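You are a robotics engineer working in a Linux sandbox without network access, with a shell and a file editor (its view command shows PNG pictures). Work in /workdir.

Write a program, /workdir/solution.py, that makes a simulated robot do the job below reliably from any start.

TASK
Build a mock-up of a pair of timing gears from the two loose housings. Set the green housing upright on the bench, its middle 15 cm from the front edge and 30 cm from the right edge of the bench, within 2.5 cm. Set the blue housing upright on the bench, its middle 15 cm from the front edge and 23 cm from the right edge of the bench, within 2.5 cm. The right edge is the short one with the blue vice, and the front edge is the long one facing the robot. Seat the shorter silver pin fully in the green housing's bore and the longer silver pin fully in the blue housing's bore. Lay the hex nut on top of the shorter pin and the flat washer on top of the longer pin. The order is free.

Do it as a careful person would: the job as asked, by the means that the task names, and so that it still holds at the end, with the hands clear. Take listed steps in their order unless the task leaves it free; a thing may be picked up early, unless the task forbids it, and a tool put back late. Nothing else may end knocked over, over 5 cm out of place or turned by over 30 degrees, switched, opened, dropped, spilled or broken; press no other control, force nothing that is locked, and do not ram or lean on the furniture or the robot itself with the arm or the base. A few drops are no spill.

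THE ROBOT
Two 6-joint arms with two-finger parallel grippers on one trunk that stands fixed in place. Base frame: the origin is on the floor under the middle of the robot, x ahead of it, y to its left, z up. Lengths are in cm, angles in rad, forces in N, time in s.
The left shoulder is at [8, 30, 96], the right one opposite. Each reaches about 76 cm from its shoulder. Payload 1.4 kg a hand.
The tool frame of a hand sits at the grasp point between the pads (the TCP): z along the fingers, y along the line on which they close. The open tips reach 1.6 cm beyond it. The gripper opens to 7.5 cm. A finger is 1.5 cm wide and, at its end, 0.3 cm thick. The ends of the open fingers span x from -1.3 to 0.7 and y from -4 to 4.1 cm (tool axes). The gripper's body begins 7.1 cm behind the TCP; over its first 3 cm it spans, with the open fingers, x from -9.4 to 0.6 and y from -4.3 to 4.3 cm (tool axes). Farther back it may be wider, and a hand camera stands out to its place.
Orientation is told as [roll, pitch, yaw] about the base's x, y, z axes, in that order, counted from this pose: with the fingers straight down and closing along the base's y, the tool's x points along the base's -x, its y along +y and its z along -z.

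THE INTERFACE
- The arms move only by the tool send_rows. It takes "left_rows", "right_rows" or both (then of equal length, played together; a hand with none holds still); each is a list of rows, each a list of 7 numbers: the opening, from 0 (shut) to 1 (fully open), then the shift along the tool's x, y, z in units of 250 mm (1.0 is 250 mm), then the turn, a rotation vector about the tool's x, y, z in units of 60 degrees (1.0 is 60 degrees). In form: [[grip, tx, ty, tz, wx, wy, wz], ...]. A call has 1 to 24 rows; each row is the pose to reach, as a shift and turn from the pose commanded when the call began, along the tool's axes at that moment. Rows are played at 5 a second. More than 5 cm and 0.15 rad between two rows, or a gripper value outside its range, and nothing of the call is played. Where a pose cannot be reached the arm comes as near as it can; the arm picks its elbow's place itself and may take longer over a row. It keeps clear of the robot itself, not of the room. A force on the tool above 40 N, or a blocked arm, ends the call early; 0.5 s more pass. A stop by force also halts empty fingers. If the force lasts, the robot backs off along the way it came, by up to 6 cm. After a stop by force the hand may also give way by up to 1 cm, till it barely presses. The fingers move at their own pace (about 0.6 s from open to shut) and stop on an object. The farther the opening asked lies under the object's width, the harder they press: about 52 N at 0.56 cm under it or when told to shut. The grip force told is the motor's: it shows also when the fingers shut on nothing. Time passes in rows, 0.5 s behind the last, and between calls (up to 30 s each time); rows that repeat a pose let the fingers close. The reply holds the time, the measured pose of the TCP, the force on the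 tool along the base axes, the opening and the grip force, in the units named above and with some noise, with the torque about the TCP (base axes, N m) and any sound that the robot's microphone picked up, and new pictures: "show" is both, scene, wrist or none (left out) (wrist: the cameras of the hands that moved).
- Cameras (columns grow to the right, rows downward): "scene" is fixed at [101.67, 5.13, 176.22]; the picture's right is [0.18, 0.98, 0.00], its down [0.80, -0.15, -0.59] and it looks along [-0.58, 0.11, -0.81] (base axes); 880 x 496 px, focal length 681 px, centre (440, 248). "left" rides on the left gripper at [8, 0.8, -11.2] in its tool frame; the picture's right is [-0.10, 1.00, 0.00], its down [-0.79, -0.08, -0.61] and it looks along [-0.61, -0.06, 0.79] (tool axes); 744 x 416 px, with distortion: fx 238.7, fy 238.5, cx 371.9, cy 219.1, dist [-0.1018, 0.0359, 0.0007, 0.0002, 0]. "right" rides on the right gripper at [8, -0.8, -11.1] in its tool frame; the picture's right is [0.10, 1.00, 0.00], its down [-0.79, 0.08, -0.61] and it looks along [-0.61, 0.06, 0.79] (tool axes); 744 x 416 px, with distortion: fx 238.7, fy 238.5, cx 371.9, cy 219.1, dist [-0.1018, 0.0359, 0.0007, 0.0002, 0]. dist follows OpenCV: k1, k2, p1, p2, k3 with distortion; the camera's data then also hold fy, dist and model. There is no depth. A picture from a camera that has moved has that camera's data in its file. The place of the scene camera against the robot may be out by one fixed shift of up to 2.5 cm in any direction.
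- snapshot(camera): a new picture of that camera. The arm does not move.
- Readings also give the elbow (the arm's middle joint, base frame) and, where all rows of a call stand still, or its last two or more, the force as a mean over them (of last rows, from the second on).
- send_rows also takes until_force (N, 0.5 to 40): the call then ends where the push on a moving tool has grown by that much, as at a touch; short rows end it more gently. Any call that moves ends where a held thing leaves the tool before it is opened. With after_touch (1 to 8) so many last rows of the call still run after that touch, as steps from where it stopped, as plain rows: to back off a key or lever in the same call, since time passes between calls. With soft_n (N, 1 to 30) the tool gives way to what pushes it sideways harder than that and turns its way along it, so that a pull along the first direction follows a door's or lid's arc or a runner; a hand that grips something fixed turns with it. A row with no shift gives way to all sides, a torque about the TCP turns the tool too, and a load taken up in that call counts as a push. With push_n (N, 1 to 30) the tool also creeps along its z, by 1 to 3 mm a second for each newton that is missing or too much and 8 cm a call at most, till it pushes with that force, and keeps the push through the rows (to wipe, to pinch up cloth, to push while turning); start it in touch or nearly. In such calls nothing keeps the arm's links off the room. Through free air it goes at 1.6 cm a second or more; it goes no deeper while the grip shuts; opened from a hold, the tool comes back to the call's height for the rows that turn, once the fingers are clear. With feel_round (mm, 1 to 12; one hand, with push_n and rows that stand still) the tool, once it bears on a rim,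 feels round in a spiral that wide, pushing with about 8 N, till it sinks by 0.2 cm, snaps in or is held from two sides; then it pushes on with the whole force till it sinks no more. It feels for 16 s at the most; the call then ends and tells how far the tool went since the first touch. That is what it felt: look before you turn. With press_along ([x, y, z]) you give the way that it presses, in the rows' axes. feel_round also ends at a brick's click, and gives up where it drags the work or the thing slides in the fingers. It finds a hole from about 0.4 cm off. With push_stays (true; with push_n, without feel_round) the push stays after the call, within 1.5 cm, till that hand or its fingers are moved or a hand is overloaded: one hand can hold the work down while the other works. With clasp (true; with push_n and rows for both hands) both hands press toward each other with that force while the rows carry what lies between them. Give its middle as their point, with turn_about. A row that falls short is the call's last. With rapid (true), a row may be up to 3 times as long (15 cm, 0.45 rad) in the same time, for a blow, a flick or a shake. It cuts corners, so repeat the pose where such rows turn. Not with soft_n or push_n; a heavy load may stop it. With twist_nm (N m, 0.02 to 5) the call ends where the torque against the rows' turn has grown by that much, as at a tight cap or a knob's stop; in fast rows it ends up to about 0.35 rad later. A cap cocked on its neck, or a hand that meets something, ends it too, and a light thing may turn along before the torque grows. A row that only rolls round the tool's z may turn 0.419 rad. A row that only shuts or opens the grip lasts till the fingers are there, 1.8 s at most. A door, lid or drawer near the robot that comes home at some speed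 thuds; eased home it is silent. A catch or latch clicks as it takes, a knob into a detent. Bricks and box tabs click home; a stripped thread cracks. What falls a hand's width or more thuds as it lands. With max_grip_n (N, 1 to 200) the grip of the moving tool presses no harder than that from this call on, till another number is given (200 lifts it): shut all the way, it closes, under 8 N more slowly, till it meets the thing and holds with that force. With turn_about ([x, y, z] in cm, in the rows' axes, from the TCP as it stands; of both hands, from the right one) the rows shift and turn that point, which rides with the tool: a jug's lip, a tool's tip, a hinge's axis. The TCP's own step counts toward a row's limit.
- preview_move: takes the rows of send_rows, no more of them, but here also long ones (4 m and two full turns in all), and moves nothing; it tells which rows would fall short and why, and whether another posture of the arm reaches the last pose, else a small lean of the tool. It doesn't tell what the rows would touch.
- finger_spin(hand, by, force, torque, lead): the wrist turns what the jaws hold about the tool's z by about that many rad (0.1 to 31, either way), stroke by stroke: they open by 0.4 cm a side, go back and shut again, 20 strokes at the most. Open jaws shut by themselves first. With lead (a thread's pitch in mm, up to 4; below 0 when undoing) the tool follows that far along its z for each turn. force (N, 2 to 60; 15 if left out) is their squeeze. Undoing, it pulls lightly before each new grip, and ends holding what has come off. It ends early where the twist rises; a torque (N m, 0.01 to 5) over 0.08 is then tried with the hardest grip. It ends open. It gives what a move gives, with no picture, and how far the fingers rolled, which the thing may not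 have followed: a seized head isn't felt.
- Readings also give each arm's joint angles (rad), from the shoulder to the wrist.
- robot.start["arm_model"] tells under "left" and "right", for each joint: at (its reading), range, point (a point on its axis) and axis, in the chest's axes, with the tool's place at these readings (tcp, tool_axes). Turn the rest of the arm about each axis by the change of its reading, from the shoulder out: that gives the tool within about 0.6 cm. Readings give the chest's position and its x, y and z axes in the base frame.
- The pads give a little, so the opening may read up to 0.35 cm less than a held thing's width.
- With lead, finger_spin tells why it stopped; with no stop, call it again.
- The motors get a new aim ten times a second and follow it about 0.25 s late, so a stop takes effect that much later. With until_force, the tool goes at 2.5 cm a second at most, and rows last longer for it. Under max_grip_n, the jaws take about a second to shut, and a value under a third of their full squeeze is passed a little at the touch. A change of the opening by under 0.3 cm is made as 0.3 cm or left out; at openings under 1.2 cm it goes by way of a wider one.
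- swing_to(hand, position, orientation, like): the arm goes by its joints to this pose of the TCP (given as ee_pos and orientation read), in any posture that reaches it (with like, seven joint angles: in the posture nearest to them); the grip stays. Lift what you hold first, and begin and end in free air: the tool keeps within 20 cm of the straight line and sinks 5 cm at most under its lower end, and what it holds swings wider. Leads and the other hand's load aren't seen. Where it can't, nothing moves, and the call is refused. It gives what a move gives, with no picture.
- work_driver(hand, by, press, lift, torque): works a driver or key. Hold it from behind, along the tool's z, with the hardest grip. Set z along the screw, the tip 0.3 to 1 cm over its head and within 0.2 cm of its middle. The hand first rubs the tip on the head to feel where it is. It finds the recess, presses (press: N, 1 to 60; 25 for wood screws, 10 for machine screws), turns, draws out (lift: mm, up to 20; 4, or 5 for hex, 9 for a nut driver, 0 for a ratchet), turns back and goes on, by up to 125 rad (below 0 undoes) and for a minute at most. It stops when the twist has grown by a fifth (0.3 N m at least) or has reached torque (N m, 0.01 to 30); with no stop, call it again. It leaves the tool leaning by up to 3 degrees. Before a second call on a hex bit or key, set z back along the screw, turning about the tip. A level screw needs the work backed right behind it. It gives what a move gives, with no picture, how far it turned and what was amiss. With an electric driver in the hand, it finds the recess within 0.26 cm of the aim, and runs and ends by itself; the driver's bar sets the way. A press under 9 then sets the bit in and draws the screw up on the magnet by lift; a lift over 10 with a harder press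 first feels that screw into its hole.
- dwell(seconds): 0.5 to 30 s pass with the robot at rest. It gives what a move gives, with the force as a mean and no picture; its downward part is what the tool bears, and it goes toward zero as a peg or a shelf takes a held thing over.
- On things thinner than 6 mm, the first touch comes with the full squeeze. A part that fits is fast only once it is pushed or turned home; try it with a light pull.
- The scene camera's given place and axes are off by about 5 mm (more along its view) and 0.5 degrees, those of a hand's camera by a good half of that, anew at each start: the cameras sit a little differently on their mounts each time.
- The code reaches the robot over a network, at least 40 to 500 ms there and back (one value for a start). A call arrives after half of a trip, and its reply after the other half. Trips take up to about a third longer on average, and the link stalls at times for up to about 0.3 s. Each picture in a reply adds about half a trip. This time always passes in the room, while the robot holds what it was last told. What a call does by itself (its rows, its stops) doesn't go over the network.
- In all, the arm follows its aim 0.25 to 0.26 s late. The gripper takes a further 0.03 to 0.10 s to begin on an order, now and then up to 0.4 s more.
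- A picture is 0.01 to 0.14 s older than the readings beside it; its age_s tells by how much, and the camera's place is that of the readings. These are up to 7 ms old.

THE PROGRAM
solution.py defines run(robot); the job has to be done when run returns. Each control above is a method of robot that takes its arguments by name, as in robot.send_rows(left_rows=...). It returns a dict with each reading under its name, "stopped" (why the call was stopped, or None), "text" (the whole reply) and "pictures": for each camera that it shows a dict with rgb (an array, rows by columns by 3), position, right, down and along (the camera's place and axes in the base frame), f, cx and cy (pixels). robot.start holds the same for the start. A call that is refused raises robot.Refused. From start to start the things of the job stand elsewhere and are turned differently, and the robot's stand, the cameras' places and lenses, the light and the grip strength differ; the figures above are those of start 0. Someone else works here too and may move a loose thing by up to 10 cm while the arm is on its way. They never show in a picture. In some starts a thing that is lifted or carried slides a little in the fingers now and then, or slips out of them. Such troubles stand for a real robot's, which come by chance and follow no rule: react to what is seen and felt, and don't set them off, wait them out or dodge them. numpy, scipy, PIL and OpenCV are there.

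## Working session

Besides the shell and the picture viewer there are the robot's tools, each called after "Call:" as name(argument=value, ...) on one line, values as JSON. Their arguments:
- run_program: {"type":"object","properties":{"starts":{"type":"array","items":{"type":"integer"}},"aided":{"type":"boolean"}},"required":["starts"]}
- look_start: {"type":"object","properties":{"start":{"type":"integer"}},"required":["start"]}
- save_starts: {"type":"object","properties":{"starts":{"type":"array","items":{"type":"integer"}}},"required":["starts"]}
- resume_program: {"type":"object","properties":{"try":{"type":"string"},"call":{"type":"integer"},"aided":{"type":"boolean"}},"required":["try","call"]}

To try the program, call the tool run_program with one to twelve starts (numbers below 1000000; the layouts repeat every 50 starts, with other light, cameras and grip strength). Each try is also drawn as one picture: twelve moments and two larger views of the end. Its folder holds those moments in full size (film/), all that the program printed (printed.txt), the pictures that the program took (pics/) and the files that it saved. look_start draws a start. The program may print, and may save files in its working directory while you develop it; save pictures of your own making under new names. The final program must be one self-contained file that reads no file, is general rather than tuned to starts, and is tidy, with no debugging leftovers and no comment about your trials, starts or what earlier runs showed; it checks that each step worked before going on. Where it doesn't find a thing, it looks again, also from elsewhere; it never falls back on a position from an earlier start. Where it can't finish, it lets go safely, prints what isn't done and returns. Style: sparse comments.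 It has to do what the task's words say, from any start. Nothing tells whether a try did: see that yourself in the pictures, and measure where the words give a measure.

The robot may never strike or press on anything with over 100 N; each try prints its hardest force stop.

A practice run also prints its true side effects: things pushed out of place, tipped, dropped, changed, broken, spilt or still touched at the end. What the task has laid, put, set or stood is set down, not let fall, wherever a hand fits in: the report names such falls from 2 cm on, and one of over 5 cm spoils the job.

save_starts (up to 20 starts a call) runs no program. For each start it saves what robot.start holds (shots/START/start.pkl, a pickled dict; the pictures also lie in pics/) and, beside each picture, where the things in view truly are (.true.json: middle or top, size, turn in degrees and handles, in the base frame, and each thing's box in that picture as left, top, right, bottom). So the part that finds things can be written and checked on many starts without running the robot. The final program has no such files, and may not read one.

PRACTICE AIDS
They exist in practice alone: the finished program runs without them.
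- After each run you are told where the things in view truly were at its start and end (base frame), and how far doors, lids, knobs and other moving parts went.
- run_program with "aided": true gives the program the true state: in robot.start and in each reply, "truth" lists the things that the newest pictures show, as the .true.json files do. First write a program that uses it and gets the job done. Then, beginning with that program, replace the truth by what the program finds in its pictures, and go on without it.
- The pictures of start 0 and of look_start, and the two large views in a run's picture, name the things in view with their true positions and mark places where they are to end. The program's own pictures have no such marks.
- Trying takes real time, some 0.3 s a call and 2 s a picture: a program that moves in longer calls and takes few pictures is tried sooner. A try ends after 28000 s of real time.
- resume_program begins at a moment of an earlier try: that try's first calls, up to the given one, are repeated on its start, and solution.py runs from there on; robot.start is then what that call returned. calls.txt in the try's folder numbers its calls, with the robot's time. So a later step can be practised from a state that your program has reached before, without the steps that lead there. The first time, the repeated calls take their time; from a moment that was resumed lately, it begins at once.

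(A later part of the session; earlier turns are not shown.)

```bash
cd /workdir; cat src/a_head.py src/b_view.py src/c_find.py
```

```text
"""Sets two housings on the bench, seats a pin in each and tops the pins with a nut and a washer.

Lengths are in cm. One Kalman filter holds the places of the parts and of the bench's edges together
with the errors of the cameras and arms; every picture refines it by fitting the parts' outlines.
"""
import cv2
import numpy as np
from scipy.linalg import block_diag
from scipy.spatial.transform import Rotation

BENCH = 82.0
UP = np.array([0.0, 0.0, 1.0])
FINGERS_DOWN = np.diag([-1.0, 1.0, -1.0])
JOINTS = [0, 1, 3, 4, 5, 6]

# Radius where it is gripped, and height.
SIZE = {"green": (2.0, 2.0), "blue": (1.8, 2.3), "short": (1.25, 4.8), "long": (1.25, 5.7),
        "pin": (1.25, 5.25), "nut": (0.86, 0.8), "washer": (1.2, 0.25)}
HOUSINGS = ("green", "blue")
PINS = ("short", "long", "pin")
BORE = 1.39
FLANGE = (2.9, 2.4, 0.4)
FROM_EDGES = {"green": (15.0, 30.0), "blue": (15.0, 23.0)}
GOES_ON = {"short": "green", "long": "blue", "nut": "short", "washer": "long"}


def rot(v):
    return cv2.Rodrigues(np.array(v, float))[0]


def rotvec(R):
    return Rotation.from_matrix(R).as_rotvec()


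def norm(v):
    return np.linalg.norm(v, axis=-1)


def unit(v):
    return v / (norm(v)[..., None] + 1e-12)


def wrap(angle, period=2 * np.pi):
    return (angle + period / 2) % period - period / 2


def grid(xs, ys):
    return np.stack(np.meshgrid(xs, ys, indexing="ij"), -1).reshape(-1, 2)


def on_bench(xy):
    xy = np.asarray(xy, float)[..., :2]
    return np.concatenate([xy, np.full(xy.shape[:-1] + (1,), BENCH)], -1)


# ---------------------------------------------------------------- pictures

def sample(image, uv):
    flat = uv.reshape(-1, 2).astype(np.float32)
    count = len(flat)
    flat = np.pad(flat, ((0, 512 - count % 512), (0, 0))).reshape(-1, 512, 2)
    out = cv2.remap(image, flat, None, cv2.INTER_LINEAR, borderMode=cv2.BORDER_REPLICATE)
    return out.reshape(-1, *image.shape[2:])[:count].reshape(*uv.shape[:-1], *image.shape[2:])


def blur(image, sigma):
    return cv2.GaussianBlur(image, (0, 0), sigma)


def normals(uv):
    t = unit(np.gradient(uv, axis=-2))
    return np.stack([t[..., 1], -t[..., 0]], -1)


class View:
    """A picture with its lens, its pose (eye, axes) and a field of edge directions."""

    def __init__(self, picture):
        self.eye = np.array(picture["position"], float)
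        told = np.array([picture["right"], picture["down"], picture["along"]]).T
        self.axes = Rotation.from_matrix(told).as_matrix()
        self.focal = np.array([picture["f"], picture.get("fy", picture["f"])])
        self.centre = np.array([picture["cx"], picture["cy"]]) - 0.5
        self.dist = np.array(picture.get("dist", np.zeros(5)), float)
        self.rgb = blur(picture["rgb"].astype(np.float32), 0.6)
        self.hand = None
        self.solids = {}
        log = np.log(self.rgb + 25)
        gx, gy = (cv2.Sobel(log, cv2.CV_32F, dx, 1 - dx, ksize=3, scale=1 / 8) for dx in (1, 0))
        xx, yy, xy = (blur((a * b).mean(2), 0.7) for a, b in ((gx, gx), (gy, gy), (gx, gy)))
        self.noise = float(np.sqrt(np.percentile(xx + yy, 30)))
        floor = (2.2 * self.noise) ** 2 + 0.006 ** 2
        self.field = np.dstack([xx - yy, 2 * xy, xx + yy]) / (xx + yy + floor)[..., None]

    def lens(self, local):
        z = np.maximum(local[..., 2], 1e-3)
        x, y = np.clip(local[..., 0] / z, -3, 3), np.clip(local[..., 1] / z, -3, 3)
        k1, k2, p1, p2, k3 = self.dist
        r2 = x * x + y * y
        gain = 1 + r2 * (k1 + r2 * (k2 + r2 * k3))
        u = x * gain + 2 * p1 * x * y + p2 * (r2 + 2 * x * x)
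        v = y * gain + p1 * (r2 + 2 * y * y) + 2 * p2 * x * y
        return np.stack([u, v], -1) * self.focal + self.centre

    def project(self, points):
        return self.lens((points - self.eye) @ self.axes)

    def pixels(self, points):
        """Pixels to a cm at these points."""
        return self.focal[0] / norm(points - self.eye)

    def shows(self, points, but=None):
        """Which points are in the picture and hidden neither by the camera's hand nor by a known part."""
        uv = self.project(points)
        seen = (uv > 3).all(-1) & (uv < np.array(self.rgb.shape[1::-1]) - 4).all(-1)
        if self.hand is not None:
            p, R, opening = self.hand
            for faces in hand_solids(opening):
                seen &= ~pierces((self.eye - p) @ R, (points - p) @ R, faces)
        for part, (p, R) in self.solids.items():
            if part is not but:
                radius, height = SIZE[part.kind]
                seen &= ~blocked((self.eye - p) @ R, (points - p) @ R, radius + 0.06, 0, height + 0.04)
        return seen

    def agreement(self, uv, n):
        """Per piece of outline: 1 where the picture has an edge along it, -1 across it, else 0."""
        f = sample(self.field, uv)
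        return (f[..., 0] * (n[..., 0] ** 2 - n[..., 1] ** 2) + f[..., 1] * 2 * n[..., 0] * n[..., 1]).mean(-1)

    def snap(self, uv, reach):
        """Moves each piece of outline onto the nearest edge; gives it with its normals and contrast."""
        n = normals(uv)
        t = np.arange(-reach - 0.75, reach + 0.76, 0.25)
        profile = sample(self.rgb, uv[:, :, None] + t[:, None] * n[:, :, None]).mean(1)
        slope = np.sqrt(((profile[:, 4:] - profile[:, :-4]) ** 2).mean(-1))
        t = t[3:-3]
        before, here, after = slope[:, :-2], slope[:, 1:-1], slope[:, 2:]
        peaks = here * ((here >= before) & (here >= after))
        best = np.argmax(peaks * np.exp(-(t / reach) ** 2), 1)
        at = np.arange(len(uv)), best
        bend = np.minimum(before[at] - 2 * here[at] + after[at], -1e-9)
        offset = t[best] + 0.125 * np.clip((before[at] - after[at]) / bend, -1, 1)
        return uv + offset[:, None, None] * n, n, peaks[at] / (profile.mean((1, 2)) + 25)


# ---------------------------------------------------------------- outlines (pieces of 4 points)

def arc(radius, z, start, end, pieces):
    a = (start + (end - start) * (np.arange(4 * pieces) + 0.5) / (4 * pieces)).reshape(pieces, 4)
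    return np.stack([radius * np.cos(a), radius * np.sin(a), np.full_like(a, z)], -1)


def ring(radius, z, pieces):
    return arc(radius, z, 0, 2 * np.pi, pieces)


def line(p, q, pieces):
    t = ((np.arange(4 * pieces) + 0.5) / (4 * pieces)).reshape(pieces, 4, 1)
    return np.array(p) * (1 - t) + np.array(q) * t


def blocked(eye, points, radius, z0, z1):
    """Whether an upright cylinder round the origin stands between the eye and the points."""
    d = points - eye
    rise = np.where(np.abs(d[..., 2]) < 1e-6, 1e-6, d[..., 2])
    ta, tb = (z0 - eye[2]) / rise, (z1 - eye[2]) / rise
    lo, hi = np.maximum(np.minimum(ta, tb), 0), np.minimum(np.maximum(ta, tb), 1)
    nearest = np.clip(-(d[..., :2] @ eye[:2]) / ((d[..., :2] ** 2).sum(-1) + 1e-9), lo, hi)
    return (lo < hi) & (norm(eye[:2] + nearest[..., None] * d[..., :2]) < radius)


def pierces(eye, points, faces):
    """Whether the solid {x: faces[:, :3] @ x <= faces[:, 3]} stands between the eye and the points."""
    rate = (points - eye) @ faces[:, :3].T
    t = (faces[:, 3] - faces[:, :3] @ eye) / np.where(np.abs(rate) < 1e-6, 1e-6, rate)
    return np.where(rate <= -1e-6, t, 0).max(-1) < np.where(rate > -1e-6, t, 1).min(-1).clip(max=1)


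def hand_solids(opening):
    inner = opening / 2 - 0.08
    solids = [np.array([[1, 0, 0, 1.0], [-1, 0, 0, 9.4], [0, 1, 0, 6.3], [0, -1, 0, 6.3], [0, 0, 1, -4.4]])]
    for side in (1, -1):
        solids.append(np.array([[1, 0, 0, 0.75], [0, 0, 1, 1.75], [0, -side, 0, -inner],
                                [0, side, 0.3, inner + 1.0], [-1, 0, 1, 2.3]]))
    return solids


def finger_outline(opening):
    """Both fingers as their hand's camera sees them, in the tool frame; the normals point inward."""
    front = [(0.62, 1.68, -3.4), (0.62, 0.8, -1.4), (0.62, 0.46, 0.3), (0.62, 0.26, 1.5)]
    back = [(-0.49, 0.02, 1.6), (-0.86, 0.02, 1.2), (-1.49, 0.02, 0.5), (-2.1, 0.02, -0.3)]
    pieces = [line(p, q, 2) for edge in (front, back) for p, q in zip(edge, edge[1:])]
    one = np.vstack(pieces + [line((0.54, 0.18, 1.6), (0.54, 0.04, 1.6), 1)]) + [0, opening / 2, 0]
    return np.vstack([one, one[:, ::-1] * [1, -1, 1]])


def flange_outline(kind, eye):
    a, b, top = FLANGE
    corners = np.array([[a, -b], [a, b], [-a, b], [-a, -b], [a, -b]])
    out = []
    for i, (p, q) in enumerate(zip(corners, corners[1:])):
        along = unit(q - p)
        p, q = p + 0.8 * along, q - 0.8 * along
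        if kind == "blue":  # one corner is chipped: leave out both that it may be
            p, q = p + 1.3 * along * (i % 2 == 0), q - 1.4 * along * (i % 2 == 1)
        z = 0.0 if (eye[:2] - p) @ [along[1], -along[0]] > 0 else top
        out.append(line([*p, z], [*q, z], 3))
    out = np.vstack(out)
    radius, height = SIZE[kind]
    return out[~blocked(eye, out, radius + 0.15, 0, height + 0.15).any(1)]


def outline(kind, eye, corners=True):
    """The edges of a part seen from eye, both in the part's frame (origin in the middle of its foot)."""
    radius, height = SIZE[kind]
    if kind == "washer":
        return np.vstack([ring(radius, height, 10), ring(0.65, height, 6)])
    if kind == "nut":
        tips = [(0.93 * np.cos(a), 0.93 * np.sin(a), height - 0.05) for a in np.arange(7) * np.pi / 3]
        flats = [line(p, q, 2) for p, q in zip(tips, tips[1:])]
        return np.vstack([ring(0.42, height, 6)] + (flats if corners else [ring(radius, height - 0.05, 6)]))
    facing = np.arctan2(eye[1], eye[0])
    half = np.arccos(min(radius / (norm(eye[:2]) + 1e-9), 1))

    def flanks(z0, z1, pieces):
        feet = [radius * np.array([np.cos(a), np.sin(a)]) for a in (facing + half, facing - half)]
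        return [line([*foot, z0], [*foot, z1], pieces) for foot in feet if half > 0.7]

    if kind in HOUSINGS:
        back = arc(radius, height - 0.05, facing + half, facing - half + 2 * np.pi, 5)
        out = [ring(BORE, height, 12), back] + flanks(0.9, height - 0.1, 1)
        return np.vstack(out + ([flange_outline(kind, eye)] if corners else []))
    out = flanks(0.8 if kind == "pin" else 0.2, height - 0.2, 4)
    for z, face_seen, pieces in ((height, eye[2] > height + 1, 10), (0.0, eye[2] < -1, 10)):
        if face_seen:
            out.append(ring(radius - 0.03, z, pieces))
        elif half > 0.7 and kind != "pin":
            out.append(arc(radius - 0.02, z, facing - half, facing + half, 5))
    return np.vstack(out or [ring(radius, height, 10)])


# ---------------------------------------------------------------- searching a picture

def edge_profile(view, axis, at, span):
    """How much of each bench-plane line {axis: at} over the span is an edge, and how much is in view."""
    along = np.arange(*span, 0.4)
    best = np.zeros(len(at))
    for turn in np.radians([-1.5, -0.75, 0.75, 1.5, 0]):
        xy = np.empty((len(at), len(along), 2))
        xy[..., axis] = at[:, None] + turn * (along - along.mean())
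        xy[..., 1 - axis] = along
        uv = view.project(on_bench(xy))
        seen = view.shows(on_bench(xy))
        agree = view.agreement(uv[:, :, None], normals(uv)[:, :, None])
        best = np.maximum(best, (agree * seen).sum(1) / np.maximum(seen.sum(1), 0.4 * len(along)))
    return best, np.minimum(seen.mean(1) / 0.4, 1)


def find_edge(views, axis, inside, span):
    """The first straight edge that the views agree on, going down the axis from inside the bench."""
    at = np.arange(inside, inside - 36, -0.1)
    profiles = [edge_profile(view, axis, at, span) for view in views]
    share = sum(p for p, _ in profiles) / np.maximum(sum(w for _, w in profiles), 1)
    share = blur(share[None], 1.5)[0]
    if share.max() < 0.35:
        return None
    first = np.argmax(share > 0.8 * share.max())
    return at[first + np.argmax(share[first:first + 8])]


def tinted(rgb, kind):
    r, g, b = np.moveaxis(rgb + 10, -1, 0)
    if kind == "green":
        return (g > 1.3 * r) & (b > 1.12 * r) & (g > 1.05 * b)
    return (b > 1.25 * g) & (b > 1.25 * r) & (g < 1.2 * r)


def likeness(view, kind, spots, R, but=None):
    """How well the part, turned by R and with its foot at each of the nearby spots, fits the picture."""
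    radius, height = SIZE[kind]

    def place(points):
        return spots[:, None, None] + points @ R.T

    def colours(points):
        return sample(view.rgb, view.project(place(points)))

    def level(points):
        return np.log(np.median(colours(points).mean(-1), axis=(1, 2)) + 10)

    def busy(points):
        return sample(view.field[..., 2], view.project(place(points))).mean((1, 2))

    def visible_mean(values, points, least):
        seen = view.shows(place(points)[:, :, 1], but)
        return (values * seen).sum(1) / np.maximum(seen.sum(1), least * seen.shape[1])

    edges = outline(kind, (view.eye - spots.mean(0)) @ R, corners=False)
    uv = view.project(place(edges))
    score = visible_mean(view.agreement(uv, normals(uv[len(uv) // 2])), edges, 0.4 if but else 0.7)
    if kind in HOUSINGS:
        body = np.vstack([ring(radius - 0.2, height, 6), ring(2.2, 0.4, 4)])
        colour = visible_mean(tinted(colours(body), kind).mean(-1), body, 0.4)
        return 0.5 * score + 0.5 * colour - tinted(colours(ring(5.0, 0.5, 6)), kind).mean((1, 2))
    if but:
        return score
    middle, around = ring(0.08, height, 1), level(ring(radius + 0.9, 0, 3))
    face = level(ring(0.7 * radius + 0.05, height, 3))
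    score -= np.clip(around - face - 0.25, 0, 0.5)
    if kind in PINS:
        return score - 0.15 * busy(ring(0.3, height, 1))
    score -= 0.3 * busy(ring(radius + 1.1, 0.3, 5))
    if kind == "nut":
        return score + np.clip(face - level(middle), -0.4, 0.4) - 0.2
    return score + 0.1 - np.clip(np.abs(level(middle) - around) - 0.15, 0, 0.5)


def scan(view, kind, low, high):
    """Scores of the upright part at the spots of a grid on the bench."""
    step = 0.4 if kind in HOUSINGS else 0.2
    tile = grid(np.arange(0, 4, step), np.arange(0, 4, step))
    spots, scores = [np.zeros((0, 3))], [np.zeros(0)]
    for corner in grid(np.arange(low[0], high[0], 4), np.arange(low[1], high[1], 4)):
        some = on_bench(corner + tile)
        top = some + UP * SIZE[kind][1]
        some = some[view.shows(top) & (view.pixels(top) > 2.5)]
        if kind in HOUSINGS and len(some):
            rims = some[:, None] + ring(SIZE[kind][0] - 0.2, SIZE[kind][1], 2).reshape(-1, 3)
            some = some[tinted(sample(view.rgb, view.project(rims)), kind).any(1)]
        if len(some):
            spots.append(some)
            scores.append(likeness(view, kind, some, np.eye(3)))
    return np.vstack(spots), np.concatenate(scores)


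def best_turn(view, kind, p, R):
    """R turned about the part's axis so that the flange or the nut's flats fit the picture."""
    turns = [R @ rot(UP * a) for a in np.radians(np.arange(0, 60 if kind == "nut" else 180, 4))]
    scores = []
    for turn in turns:
        eye = (view.eye - p) @ turn
        points = p + (outline(kind, eye) if kind == "nut" else flange_outline(kind, eye)) @ turn.T
        uv = view.project(points)
        scores.append((view.agreement(uv, normals(uv)) * view.shows(points[:, 1])).sum())
    return turns[np.argmax(scores)]
```

```bash
cd /workdir; cat src/d_filter.py src/e_arm.py
```

```text
# ---------------------------------------------------------------- estimation

class Filter:
    """An iterated Kalman filter over named blocks of unknowns."""

    def __init__(self):
        self.x, self.cov, self.at = np.zeros(0), np.zeros((0, 0)), {}

    def reset(self, name, mean, sd):
        if name not in self.at:
            self.at[name] = np.arange(len(sd)) + len(self.x)
            self.x, self.cov = np.pad(self.x, (0, len(sd))), np.pad(self.cov, (0, len(sd)))
        self.fade(name, 0, sd)
        self.x[self.at[name]] = mean

    def fade(self, name, keep, sd):
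        """Scales a block by keep and makes it less sure by sd."""
        i = self.at[name]
        self.x[i] *= keep
        self.cov[i] *= keep
        self.cov[:, i] *= keep
        self.cov[i, i] += np.square(sd)

    def sd(self, name):
        return np.sqrt(np.maximum(np.diag(self.cov)[self.at[name]], 0))

    def linear(self, function, x, names):
        value = function(x)
        slope = np.zeros((len(value), len(x)))
        for i in np.concatenate([self.at[name] for name in names]):
            if self.cov[i, i] > 0:
                nudged = x.copy()
                nudged[i] += 1e-4
                slope[:, i] = (function(nudged) - value) / 1e-4
        return value, slope

    def replace(self, name, function, names, sd):
        """A block becomes a function of the unknowns."""
        value, slope = self.linear(function, self.x, names)
        change = np.eye(len(self.x))
        change[self.at[name]] = slope
        self.cov = change @ self.cov @ change.T
        self.x[self.at[name]] = value
        self.fade(name, 1, sd)

    def fit(self, misfit, names, x, sd, shared=0):
        """The unknowns and their covariance if misfit(x) is 0 but for noise; outliers count little."""
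        value, slope = self.linear(misfit, x, names)
        wanted = slope @ (x - self.x) - value
        spread = slope @ self.cov @ slope.T + shared
        variance = np.square(sd) + np.zeros(len(value))
        for _ in range(4):
            inverse = np.linalg.inv(spread + np.diag(variance))
            variance = np.square(sd) + (variance * (inverse @ wanted)) ** 2 / 1.5
        gain = self.cov @ slope.T @ inverse
        cov = self.cov - gain @ slope @ self.cov
        return self.x + gain @ wanted, (cov + cov.T) / 2


# ---------------------------------------------------------------- the arms

class Arm:
    """Kinematics with the learnt errors, and motion that takes up the joints' friction."""

    SWAY = np.array([0.004] * 3 + [0.12] * 3)

    def __init__(self, robot, name, estimate):
        self.robot, self.name, self.estimate = robot, name, estimate
        start = robot.start
        model = start["arm_model"][name]
        chest = np.array(start["chest axes"])
        self.zero = np.array(model["at"])[JOINTS]
        self.limits = np.array(model["range"])[JOINTS]
        self.pivots = np.array(model["point"])[JOINTS] @ chest + start["chest position"]
        self.axes = unit(np.array(model["axis"])[JOINTS] @ chest)
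        self.home = (np.array(model["tcp"]) @ chest + start["chest position"],
                     Rotation.from_matrix((np.array(model["tool_axes"]) @ chest).T).as_matrix())
        self.blocks = [name + " joints", name + " sway", name + " camera"]
        estimate.reset(self.blocks[0], 0, [0.02, 0.02, 0.025, 0.04, 0.04, 0.045, 0.015, 0.025, 0.025])
        estimate.reset(self.blocks[1], 0, self.SWAY)
        estimate.reset(self.blocks[2], 0, [0.005] * 3 + [0.27] * 3)
        self.read(start)
        self.grip = self.opening / 7.5
        self.commanded = self.q.copy()
        self.sag = np.zeros(6)
        self.finger_views = 0
        p, R = self.chain(self.q)[:2]
        camera = View(start["pictures"][name])
        self.mount = (camera.eye - p) @ R, R.T @ camera.axes

    def read(self, reply):
        self.opening = reply[self.name + "_opening"]
        self.force = np.array(reply[self.name + "_contact_force"])
        p = np.array(reply[self.name + "_ee_pos"])
        R = Rotation.from_euler("xyz", reply[self.name + "_orientation"]).as_matrix() @ FINGERS_DOWN
        self.q = self.solve(p, R, np.array(reply[self.name + "_joint angles"])[JOINTS], as_read=True)[0]
        self.state = self.chain(self.q)

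    def chain(self, q):
        """The tool's pose as read, its Jacobian, and how the joints' offsets and sag displace it."""
        M, shift, axes, pivots = np.eye(3), np.zeros(3), [], []
        for axis, pivot, angle in zip(self.axes, self.pivots, q - self.zero):
            axes.append(M @ axis)
            pivots.append(M @ pivot + shift)
            M = M @ rot(axis * angle)
            shift = pivots[-1] - M @ pivot
        p, R = M @ self.home[0] + shift, M @ self.home[1]
        axes, pivots = np.array(axes), np.array(pivots)
        J = np.vstack([axes.T, np.cross(axes, p - pivots).T])
        torque = (np.cross(pivots[5] - pivots[1:4], -UP) * axes[1:4]).sum(1) / [40, 30, 20]
        return p, R, J, np.hstack([J, J[:, 1:4] * torque, np.eye(6)])

    def pose(self, x=None, state=None):
        """Where the tool truly is."""
        p, R, _, effect = state or self.state
        x = self.estimate.x if x is None else x
        error = effect @ np.concatenate([x[self.estimate.at[name]] for name in self.blocks[:2]])
        return p + error[3:], rot(error[:3]) @ R

    def lens_in_tool(self, x):
        error = x[self.estimate.at[self.blocks[2]]]
        return self.mount[0] + error[3:], rot(error[:3]) @ self.mount[1]

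    def camera(self, x):
        (p, R), (eye, axes) = self.pose(x), self.lens_in_tool(x)
        return p + R @ eye, R @ axes

    def solve(self, p, R, q, as_read=False):
        """Joint angles near q for this pose, and whether they reach it."""
        for _ in range(25):
            state = self.chain(q)
            here, turned = state[:2] if as_read else self.pose(state=state)
            miss = np.r_[20 * cv2.Rodrigues(R @ turned.T)[0].ravel(), p - here]
            if norm(miss) < 0.003:
                return q, True
            J = state[2] * np.array([20, 20, 20, 1, 1, 1])[:, None]
            step = np.linalg.solve(J.T @ J + 0.5 * np.eye(6), J.T @ miss)
            q = q + step / max(1, np.abs(step).max() / 0.4)
            if not as_read:
                q = np.clip(q, np.maximum(self.limits[:, 0], [-9, -9, 0.35, -9, -9, -9]), self.limits[:, 1])
        return q, False

    def bearing(self, p):
        return np.arctan2(p[1] - self.pivots[0, 1], p[0] - self.pivots[0, 0])

    def margin(self, p, R):
        """How far the joints stay from their ends and the elbow from straight; below 0 if out of reach."""
        if norm(p - R @ [4.3, 0, 16.7] - self.pivots[1]) > 63:
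            return -1.0
        q, reached = self.solve(p, R, np.array([self.bearing(p) * self.axes[0, 2], 0.7, 1.3, 0.8, 1.57, 0]))
        return min((q - self.limits[:, 0]).min(), (self.limits[:, 1] - q).min(), q[2] - 0.4) if reached else -1.0

    def within_reach(self, p, R):
        """p, drawn in toward the shoulder as far as need be."""
        inward = unit((self.pivots[0] - p) * [1, 1, 0])
        for _ in range(25):
            if self.margin(p, R) > 0.1:
                break
            p = p + inward
        return p

    def play(self, joints, **options):
        """Sends commanded joint angles as rows; tells whether they ran to their end."""
        for first in range(0, len(joints), 24):
            rows, some = [], joints[first:first + 24]
            p0, R0 = self.chain(self.commanded)[:2]
            for q in some:
                p, R = self.chain(q)[:2]
                rows.append([float(v) for v in (self.grip, *((p - p0) @ R0 / 25), *(rotvec(R0.T @ R) * 3 / np.pi))])
            p, R = self.pose()
            reply = self.robot.send_rows(**{self.name + "_rows": rows}, show="none", **options)
            self.read(reply)
            self.commanded = self.q if reply["stopped"] else some[-1]
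            here, turned = self.pose()
            keep = np.exp(-(norm(here - p) + 15 * norm(rotvec(turned @ R.T))) / 15 - 0.08)
            self.estimate.fade(self.blocks[1], keep, self.SWAY * np.sqrt(1 - keep ** 2))
            if reply["stopped"]:
                return False
        return True

    def joint_path(self, poses, step):
        (p0, R0), path = self.pose(), [self.q]
        for p, R in poses:
            turn = rotvec(R @ R0.T)
            count = int(max(norm(p - p0) / step, norm(turn) / min(0.11, step * 0.06))) + 1
            for t in np.arange(1, count + 1) / count:
                path.append(self.solve(p0 + t * (p - p0), rot(t * turn) @ R0, path[-1])[0])
            p0, R0 = p, R
        return np.array(path[1:])

    def follow(self, poses, step=2.5):
        """Moves the tool through these true poses, by about step cm a row, and eases to a stop."""
        path = np.vstack([self.commanded, self.joint_path(poses, step) + self.sag])
        ease = path[-1] + np.outer([0.4, 0.15, 0.04, 0], path[-2] - path[-1])
        done = self.play(np.vstack([path[1:-1], ease]))
        self.sag += 0.2 * (self.commanded - self.q - self.sag)
        return done

    def shift(self, poses, step=0.2):
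        """Like follow, but as a change of the present command, so that the present lag stays allowed for."""
        return self.play(self.joint_path(poses, step) + self.commanded - self.q)

    def nudge(self, by):
        """A small shift by base, shoulder and wrist alone, which act across each other and stick least."""
        used, change = [0, 1, 3], np.zeros(6)
        change[used] = np.linalg.solve(self.state[2][3:, used], by)
        lag = self.commanded - self.q - self.sag
        change -= lag * ((lag * change < 0) & (np.abs(change) * norm(self.state[2][3:].T) > 0.05))
        rows = int(np.abs(change).max() / 0.006) + 2
        return self.play(self.commanded + np.outer(np.arange(1, rows + 1) / rows, change))

    def settle(self, p, R, across, above=0.2, below=0.2, tries=5):
        """Corrects until the tool is that near p; tells whether it got there."""
        for left in range(tries, -1, -1):
            miss = p - self.pose()[0]
            if -above < miss[2] < below:
                if norm(miss[:2]) < across:
                    return True
                miss[2] = 0
            if not left or not (self.shift([(p, R)]) if norm(miss) > 0.8 else self.nudge(0.9 * miss)):
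                return False

    def set_grip(self, opening, force=200):
        self.grip = float(np.clip(opening / 7.5, 0, 1))
        self.play([self.commanded] * (4 if force < 200 else 1), max_grip_n=force)


def hand_turn(yaw, tilt):
    """The tool's axes with the fingers leaning by tilt toward the bearing yaw, closing level."""
    return rot(UP * yaw) @ rot([0, -tilt, 0]) @ FINGERS_DOWN
```

```bash
cd /workdir; cat src/f_world.py src/g_plan.py
```

```text
# ---------------------------------------------------------------- what is known of the parts

class Part:
    """Its pose is a block of the filter: a foot point and a small turn on top of .turn, in its holder's frame."""

    def __init__(self, kind, name):
        self.kind, self.name = kind, name
        self.holder, self.turn = None, np.eye(3)
        self.known = self.turn_known = False
        self.sightings = 0
        self.rejected = []


class World:
    FOUND = {"green": 0.52, "blue": 0.52, "nut": 0.38, "washer": 0.3, "pin": 0.42, "short": 0.45, "long": 0.45}

    def __init__(self, robot):
        self.robot = robot
        self.estimate = Filter()
        self.estimate.reset("scene", 0, [0.008] * 3 + [1.4] * 3)
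        self.arms = [Arm(robot, name, self.estimate) for name in ("right", "left")]
        kinds = ("green", "blue", "pin", "pin", "nut", "washer")
        self.parts = [Part(kind, f"part {i}") for i, kind in enumerate(kinds)]
        self.corner = None

    def part(self, kind):
        return next(part for part in self.parts if part.kind == kind)

    def pose(self, part, x=None):
        x = self.estimate.x if x is None else x
        block = x[self.estimate.at[part.name]]
        p, R = block[:3], rot(block[3:]) @ part.turn
        if part.holder is None:
            return p, R
        tool, turned = part.holder.pose(x)
        return tool + turned @ p, turned @ R

    def place(self, part):
        return self.pose(part)[0]

    def hold(self, part, arm):
        """The fingers have shut on the part, which centres it between them and squares it to them."""
        def in_tool(x):
            (tool, turned), p = arm.pose(x), self.pose(part, x)[0]
            return np.r_[(p - tool) @ turned * [1, 0, 1], 0, 0, 0]

        turn = arm.pose()[1].T @ self.pose(part)[1]
        self.estimate.replace(part.name, in_tool, [part.name] + arm.blocks, [0.06, 0.03, 0.06, 0.008, 0.015, 0.03])
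        axis = turn[:, 2]
        part.holder, part.turn = arm, rot(np.cross(axis, unit(axis * [1, 0, 1]))) @ turn

    def let_go(self, part, level):
        """The part now stands upright with its foot at this level."""
        turn = self.pose(part)[1]
        self.estimate.replace(part.name, lambda x: np.r_[self.pose(part, x)[0][:2], level, 0, 0, 0],
                              [part.name] + part.holder.blocks, [0.15, 0.15, 0, 0, 0, 0.05])
        part.holder, part.turn = None, rot(UP * np.arctan2(turn[1, 0], turn[0, 0]))

    def camera(self, arm, view):
        """The function that gives a view's true eye and axes from the unknowns, and the blocks that it uses."""
        if arm is not None:
            return arm.camera, list(arm.blocks)
        eye, axes, i = view.eye, view.axes, self.estimate.at["scene"]
        return lambda x: (eye + x[i[3:]], rot(x[i[:3]]) @ axes), ["scene"]

    def aim(self, view, x):
        view.eye, view.axes = view.camera(x)
        view.hand = (*view.arm.pose(x), view.arm.opening) if view.arm else None
        view.solids = {part: self.pose(part, x) for part in self.parts if part.known}

    def look(self, arm=None, picture=None):
        """Takes a picture with that arm's camera, or the scene's, and learns from it."""
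        name = arm.name if arm else "scene"
        view = View(picture or self.robot.snapshot(camera=name)["pictures"][name])
        view.arm = arm
        view.camera, view.blocks = self.camera(arm, view)
        if arm and arm.finger_views < 3 and arm.opening > 7 and not any(p.holder is arm for p in self.parts):
            self.fit_fingers(view, arm)
        self.track(view, [part for part in self.parts if part.known and part.holder in (None, arm)])
        return view

    def fit_fingers(self, view, arm):
        estimate, fingers = self.estimate, finger_outline(arm.opening)

        def predicted(x):
            eye, axes = arm.lens_in_tool(x)
            return view.lens((fingers - eye) @ axes)

        x = estimate.x
        uv = predicted(x)
        shifts = grid(np.arange(-16, 17.0), np.arange(-16, 17.0))[:, None, None]
        level, inward = np.log(view.rgb.mean(2) + 25), 2 * normals(uv)
        darker = np.clip(sample(level, uv + shifts - inward) - sample(level, uv + shifts + inward), -0.4, 0.4)
        if darker.mean((1, 2)).max() < 0.15:
            return
        uv = uv + shifts[np.argmax(darker.mean((1, 2)))]
        for reach in (4, 3, 2):
            found, n, contrast = view.snap(uv, reach)
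            x, cov = estimate.fit(lambda x: ((predicted(x) - found) * n).sum(-1).mean(-1), arm.blocks[2:], x,
                                  0.5 + 0.03 / (contrast + 0.003))
            uv = predicted(x)
        estimate.x, estimate.cov = x, cov
        arm.finger_views += 1

    def track(self, view, parts):
        """Finds the parts near where they are expected, then fits all unknowns to their outlines."""
        estimate = self.estimate
        x, cov = estimate.x.copy(), estimate.cov.copy()
        view.seen, view.missed = [], []
        for part in parts:
            self.aim(view, x)
            p, R = view.solids[part]
            height = SIZE[part.kind][1]
            edges = p + outline(part.kind, (view.eye - p) @ R, corners=False) @ R.T
            share, scale = view.shows(edges[:, 1], part).mean(), view.pixels(p)
            if share < 0.35 or scale < (5 if view.arm else 0):
                continue

            def pixel(x, offset=np.zeros(3)):
                (eye, axes), (p, R) = view.camera(x), self.pose(part, x)
                return view.lens((p + R[:, 2] * height + offset - eye) @ axes)

            expected, slope = estimate.linear(pixel, x, view.blocks + [part.name])
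            spread = slope @ cov @ slope.T + np.eye(2)
            reach = np.clip(3.5 * np.sqrt(np.linalg.eigvalsh(spread)[1]) / scale, 0.8, 6)
            steps = np.arange(-reach, reach, max(0.8 / scale, reach / 30))
            sight = unit(p - view.eye)
            across = unit(np.cross(view.axes[:, 1], sight))
            offsets = grid(steps, steps) @ np.array([across, np.cross(sight, across)])
            shifts = pixel(x, offsets) - expected
            surprise = np.sqrt((shifts @ np.linalg.inv(spread) * shifts).sum(1))
            scores = likeness(view, part.kind, p + offsets, R, part)
            best = np.argmax(scores - 0.025 * np.minimum(surprise, 6))
            self.note(view, part, scores[best], surprise[best], share, scale)
            if scores[best] < self.FOUND[part.kind] + 0.15 * (surprise[best] > 4.5):
                view.missed += [part] if share > 0.7 else []
                continue
            if surprise[best] > 4.5:
                nudge = [0.5, 0.05, 0.5, 0, 0.15, 0] if part.holder else [0.6, 0.6, 0, 0, 0, 0.15]
                estimate.fade(part.name, 1, nudge)
                i = estimate.at[part.name]
                cov[i, i] += np.square(nudge)
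                slope = estimate.linear(pixel, x, view.blocks + [part.name])[1]
                spread = slope @ cov @ slope.T + np.eye(2)
            gain = cov @ slope.T @ np.linalg.inv(spread)
            x, cov = x + gain @ shifts[best], cov - gain @ slope @ cov
            view.seen.append(part)
            part.sightings += view.arm is not None
        if view.seen:
            self.fit_outlines(view, x)
        self.aim(view, estimate.x)
        for part in view.seen:
            if not part.turn_known and (part.kind in HOUSINGS or part.kind == "nut"):
                p, R = view.solids.pop(part)
                if part.holder is None and view.pixels(p) > (10 if part.kind == "nut" else 0):
                    part.turn, part.turn_known = best_turn(view, part.kind, p, R), True
                    i = estimate.at[part.name][5]
                    estimate.x[i], estimate.cov[i, i] = 0, 0.1 ** 2
                view.solids[part] = p, R

    def fit_outlines(self, view, x):
        for reach in (3, 2, 2):
            self.aim(view, x)
            pieces, sd, shared = [], [], []
            for part in view.seen:
                p, R = view.solids[part]
                local = outline(part.kind, (view.eye - p) @ R, part.turn_known)
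                local = local[view.shows(p + local @ R.T, part).all(1)]
                if len(local) > 2:
                    found, n, contrast = view.snap(view.project(p + local @ R.T), reach)
                    pieces.append((part, local, found, n))
                    sd.append(0.4 + 0.6 * view.noise / (contrast + 1e-4))
                    outward = np.sign(((found - found.mean((0, 1))) * n).sum((1, 2)))
                    shared.append(np.c_[0.2 * n.mean(1), 0.25 * outward])
            if not pieces:
                return

            def misfit(x):
                eye, axes = view.camera(x)
                out = []
                for part, local, found, n in pieces:
                    p, R = self.pose(part, x)
                    out.append(((view.lens((p + local @ R.T - eye) @ axes) - found) * n).sum(-1).mean(-1))
                return np.concatenate(out)

            names = view.blocks + [part.name for part in view.seen]
            x, cov = self.estimate.fit(misfit, names, x, np.concatenate(sd), block_diag(*[s @ s.T for s in shared]))
        self.estimate.x, self.estimate.cov = x, cov

    def note(self, *a):
        pass

    def search(self, view, part, low, high):
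        """Looks for a part all over a stretch of the bench; if it is there, it is known from now on."""
        self.aim(view, self.estimate.x)
        view.solids.pop(part, None)
        kinds = ("short", "long") if part.kind == "pin" else (part.kind,)
        best = self.FOUND[part.kind] + 0.1 * (view.arm is not None), None, None
        for kind in kinds:
            spots, scores = scan(view, kind, low, high)
            for other, (p, _) in view.solids.items():
                scores[norm(spots - on_bench(p)) < SIZE[other.kind][0] + SIZE[kind][0]] = 0
            for p in part.rejected:
                scores[norm(spots - p) < 1.5] = 0
            if len(scores) and scores.max() > best[0]:
                best = scores.max(), spots[np.argmax(scores)], kind
        if best[1] is None:
            return False
        self.note(view, part, best[0], -1, 1, 1)
        self.put(view, part, best[1] + UP * (SIZE[best[2]][1] - SIZE[part.kind][1]))
        return True

    def put(self, view, part, spot):
        """Starts the part's block at a spot seen in this view, and as unsure as that view's pose is."""
        ray = (spot - view.eye) @ view.axes

        def where(x):
            eye, axes = view.camera(x)
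            d = axes @ ray
            return np.r_[eye + d * (spot[2] - eye[2]) / d[2], 0, 0, 0]

        self.estimate.reset(part.name, 0, np.zeros(6))
        self.estimate.replace(part.name, where, view.blocks, [0.3, 0.3, 0, 0, 0, 0])
        if part.kind == "pin":
            i, sight = self.estimate.at[part.name][:3], spot + UP * SIZE["pin"][1] - view.eye
            self.estimate.cov[np.ix_(i, i)] += np.outer(sight, sight) * (0.6 / sight[2]) ** 2
        part.holder, part.turn = None, np.eye(3)
        part.known, part.turn_known, part.sightings = True, False, 0
        seen = view.seen
        self.track(view, [part])
        view.seen, part.sightings = seen, 0


# ---------------------------------------------------------------- planning

FINGER = np.array([[0.6, 0.3, 1.6], [-0.4, 0.3, 1.6], [0.7, 0.5, 0.2], [-1.7, 0.4, 0.2], [0.7, 0.8, -1.4],
                   [-1.5, 0.8, -1.4], [-3.6, 0.6, -1.4], [0.7, 1.7, -3.2], [-2.4, 1.7, -3.2], [-5.5, 1.2, -3.2],
                   [0.7, 2.3, -4.8], [-3, 2.3, -4.8], [-7, 2.3, -4.8]])
BODY = np.array([[x, y, z, 1.0] for x in (-0.3, -4.3, -8.4) for y in (-3.4, 0, 3.4) for z in (-6.5, -10)]
                + [[8, 0, -11.2, 3.0], [4, 0, -12, 2.5]])

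# The point of the pads (tool x, z) that goes on the part's axis, the tips' height over its foot, the squeeze.
GRIP = {"green": (-0.1, 0.9, 0.7, 40), "blue": (-0.1, 0.9, 0.75, 40), "short": (-0.2, 0.6, 2.6, 200),
        "long": (-0.2, 0.6, 3.1, 200), "nut": (0.1, 1.3, 0.15, 25), "washer": (0.4, 1.5, 0.0, 20)}


def width(kind):
    return 1.6 if kind == "nut" else 2 * SIZE[kind][0]


def hand_balls(opening):
    """The hand's outside as balls (x, y, z, radius) in the tool frame."""
    finger = np.c_[FINGER + [0, opening / 2, 0], np.zeros(len(FINGER))]
    return np.vstack([finger, finger * [1, -1, 1, 1], BODY])


def grip_pose(kind, foot, yaw, tilt):
    x, z, tips, _ = GRIP[kind]
    R = hand_turn(yaw, tilt)
    return foot - R @ [x, 0, z] * [1, 1, 0] + UP * (tips - (R @ FINGER[0])[2]), R


def columns(kind, p, R):
    """Upright cylinders (x, y, radius, top) that cover a part."""
    radius, height = SIZE[kind]
    out = [[*(p + R[:, 2] * z)[:2], radius, p[2] + max(z * R[2, 2] + radius * norm(R[:2, 2]), 0)]
           for z in np.linspace(0, height, 3)]
    if kind in HOUSINGS:
        corners = p + np.c_[grid([-1.7, 1.7], [-1.2, 1.2]), np.zeros(4)] @ R.T
        out += [[x, y, 1.45, z + FLANGE[2]] for x, y, z in corners]
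    return np.array(out)


def gaps(balls, p, R, obstacles):
    """From each ball of a hand at this pose to each obstacle: the gap sideways and the gap above it."""
    centres, radii = p + balls[:, :3] @ R.T, balls[:, 3:]
    return (norm(centres[:, None, :2] - obstacles[:, :2]) - obstacles[:, 2] - radii,
            centres[:, 2:] - obstacles[:, 3] - radii)


def best_yaw(arm, kind, foot, tilt, yaws, obstacles, back):
    """The cost and yaw of the best way to stand the hand at a part, or None."""
    balls, options = hand_balls(width(kind) + 1.6), []
    for yaw in yaws:
        p, R = grip_pose(kind, foot, yaw, tilt)
        centres = p + balls[:, :3] @ R.T
        room = min(np.maximum(*gaps(balls, p, R, obstacles)).min(), (centres[:, 2] - balls[:, 3])[-2:].min() - BENCH)
        deep = (centres[:, 0] + balls[:, 3])[centres[:, 2] < BENCH + 12].max() - max(back, foot[0] + 1)
        if room > 0.1:
            cost = 0.5 * wrap(yaw - arm.bearing(foot)) ** 2 + max(1.2 - room, 0) ** 2 + 0.3 * max(deep, 0)
            options.append((cost, yaw, p, R))
    for cost, yaw, p, R in sorted(options, key=lambda option: option[0])[:6]:
        margin = min(arm.margin(p + UP * lift, R) for lift in (0, 3))
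        if margin > 0.03:
            return cost + 6 * max(0.4 - margin, 0) ** 2, yaw
    return None


def route(start, end, balls, obstacles, floor):
    """Poses from above start to above end, with the TCP over floor and else as low as the obstacles allow."""
    (p0, R0), (p1, R1) = start, end
    turn = rotvec(R1 @ R0.T)
    count = int(max(norm(p1 - p0) / 1.2, norm(turn) / 0.06)) + 2
    t = np.linspace(0, 1, count)
    aside = np.cross(UP, p1 - p0)
    turns, best = [rot(s * turn) @ R0 for s in t], None
    for bend in (0, 0.15, -0.15, 0.3, -0.3, 0.5, -0.5):
        for skew in (1, 0.6, 1.6):
            path = p0 + np.outer(t, p1 - p0) + np.outer(bend * np.sin(np.pi * t ** skew), aside)
            path[:, 2] = floor
            for p, R in zip(path, turns):
                sideways, above = gaps(balls, p, R, obstacles)
                p[2] += np.max(1.0 - above[sideways < 1.0], initial=0)
            away = norm(path[:, None, :2] - path[:, :2])
            path[:, 2] = (path[:, 2] - 1.5 * np.maximum(away - 1.2, 0)).max(1)
            cost = (path[:, 2].mean() + path[:, 2].max()) / 2 + 3 * abs(bend) + 2 * (path[:, 0].max() - max(p0[0], p1[0]))
            if best is None or cost < best[0]:
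                best = cost, path
    return list(zip(best[1], turns))
```

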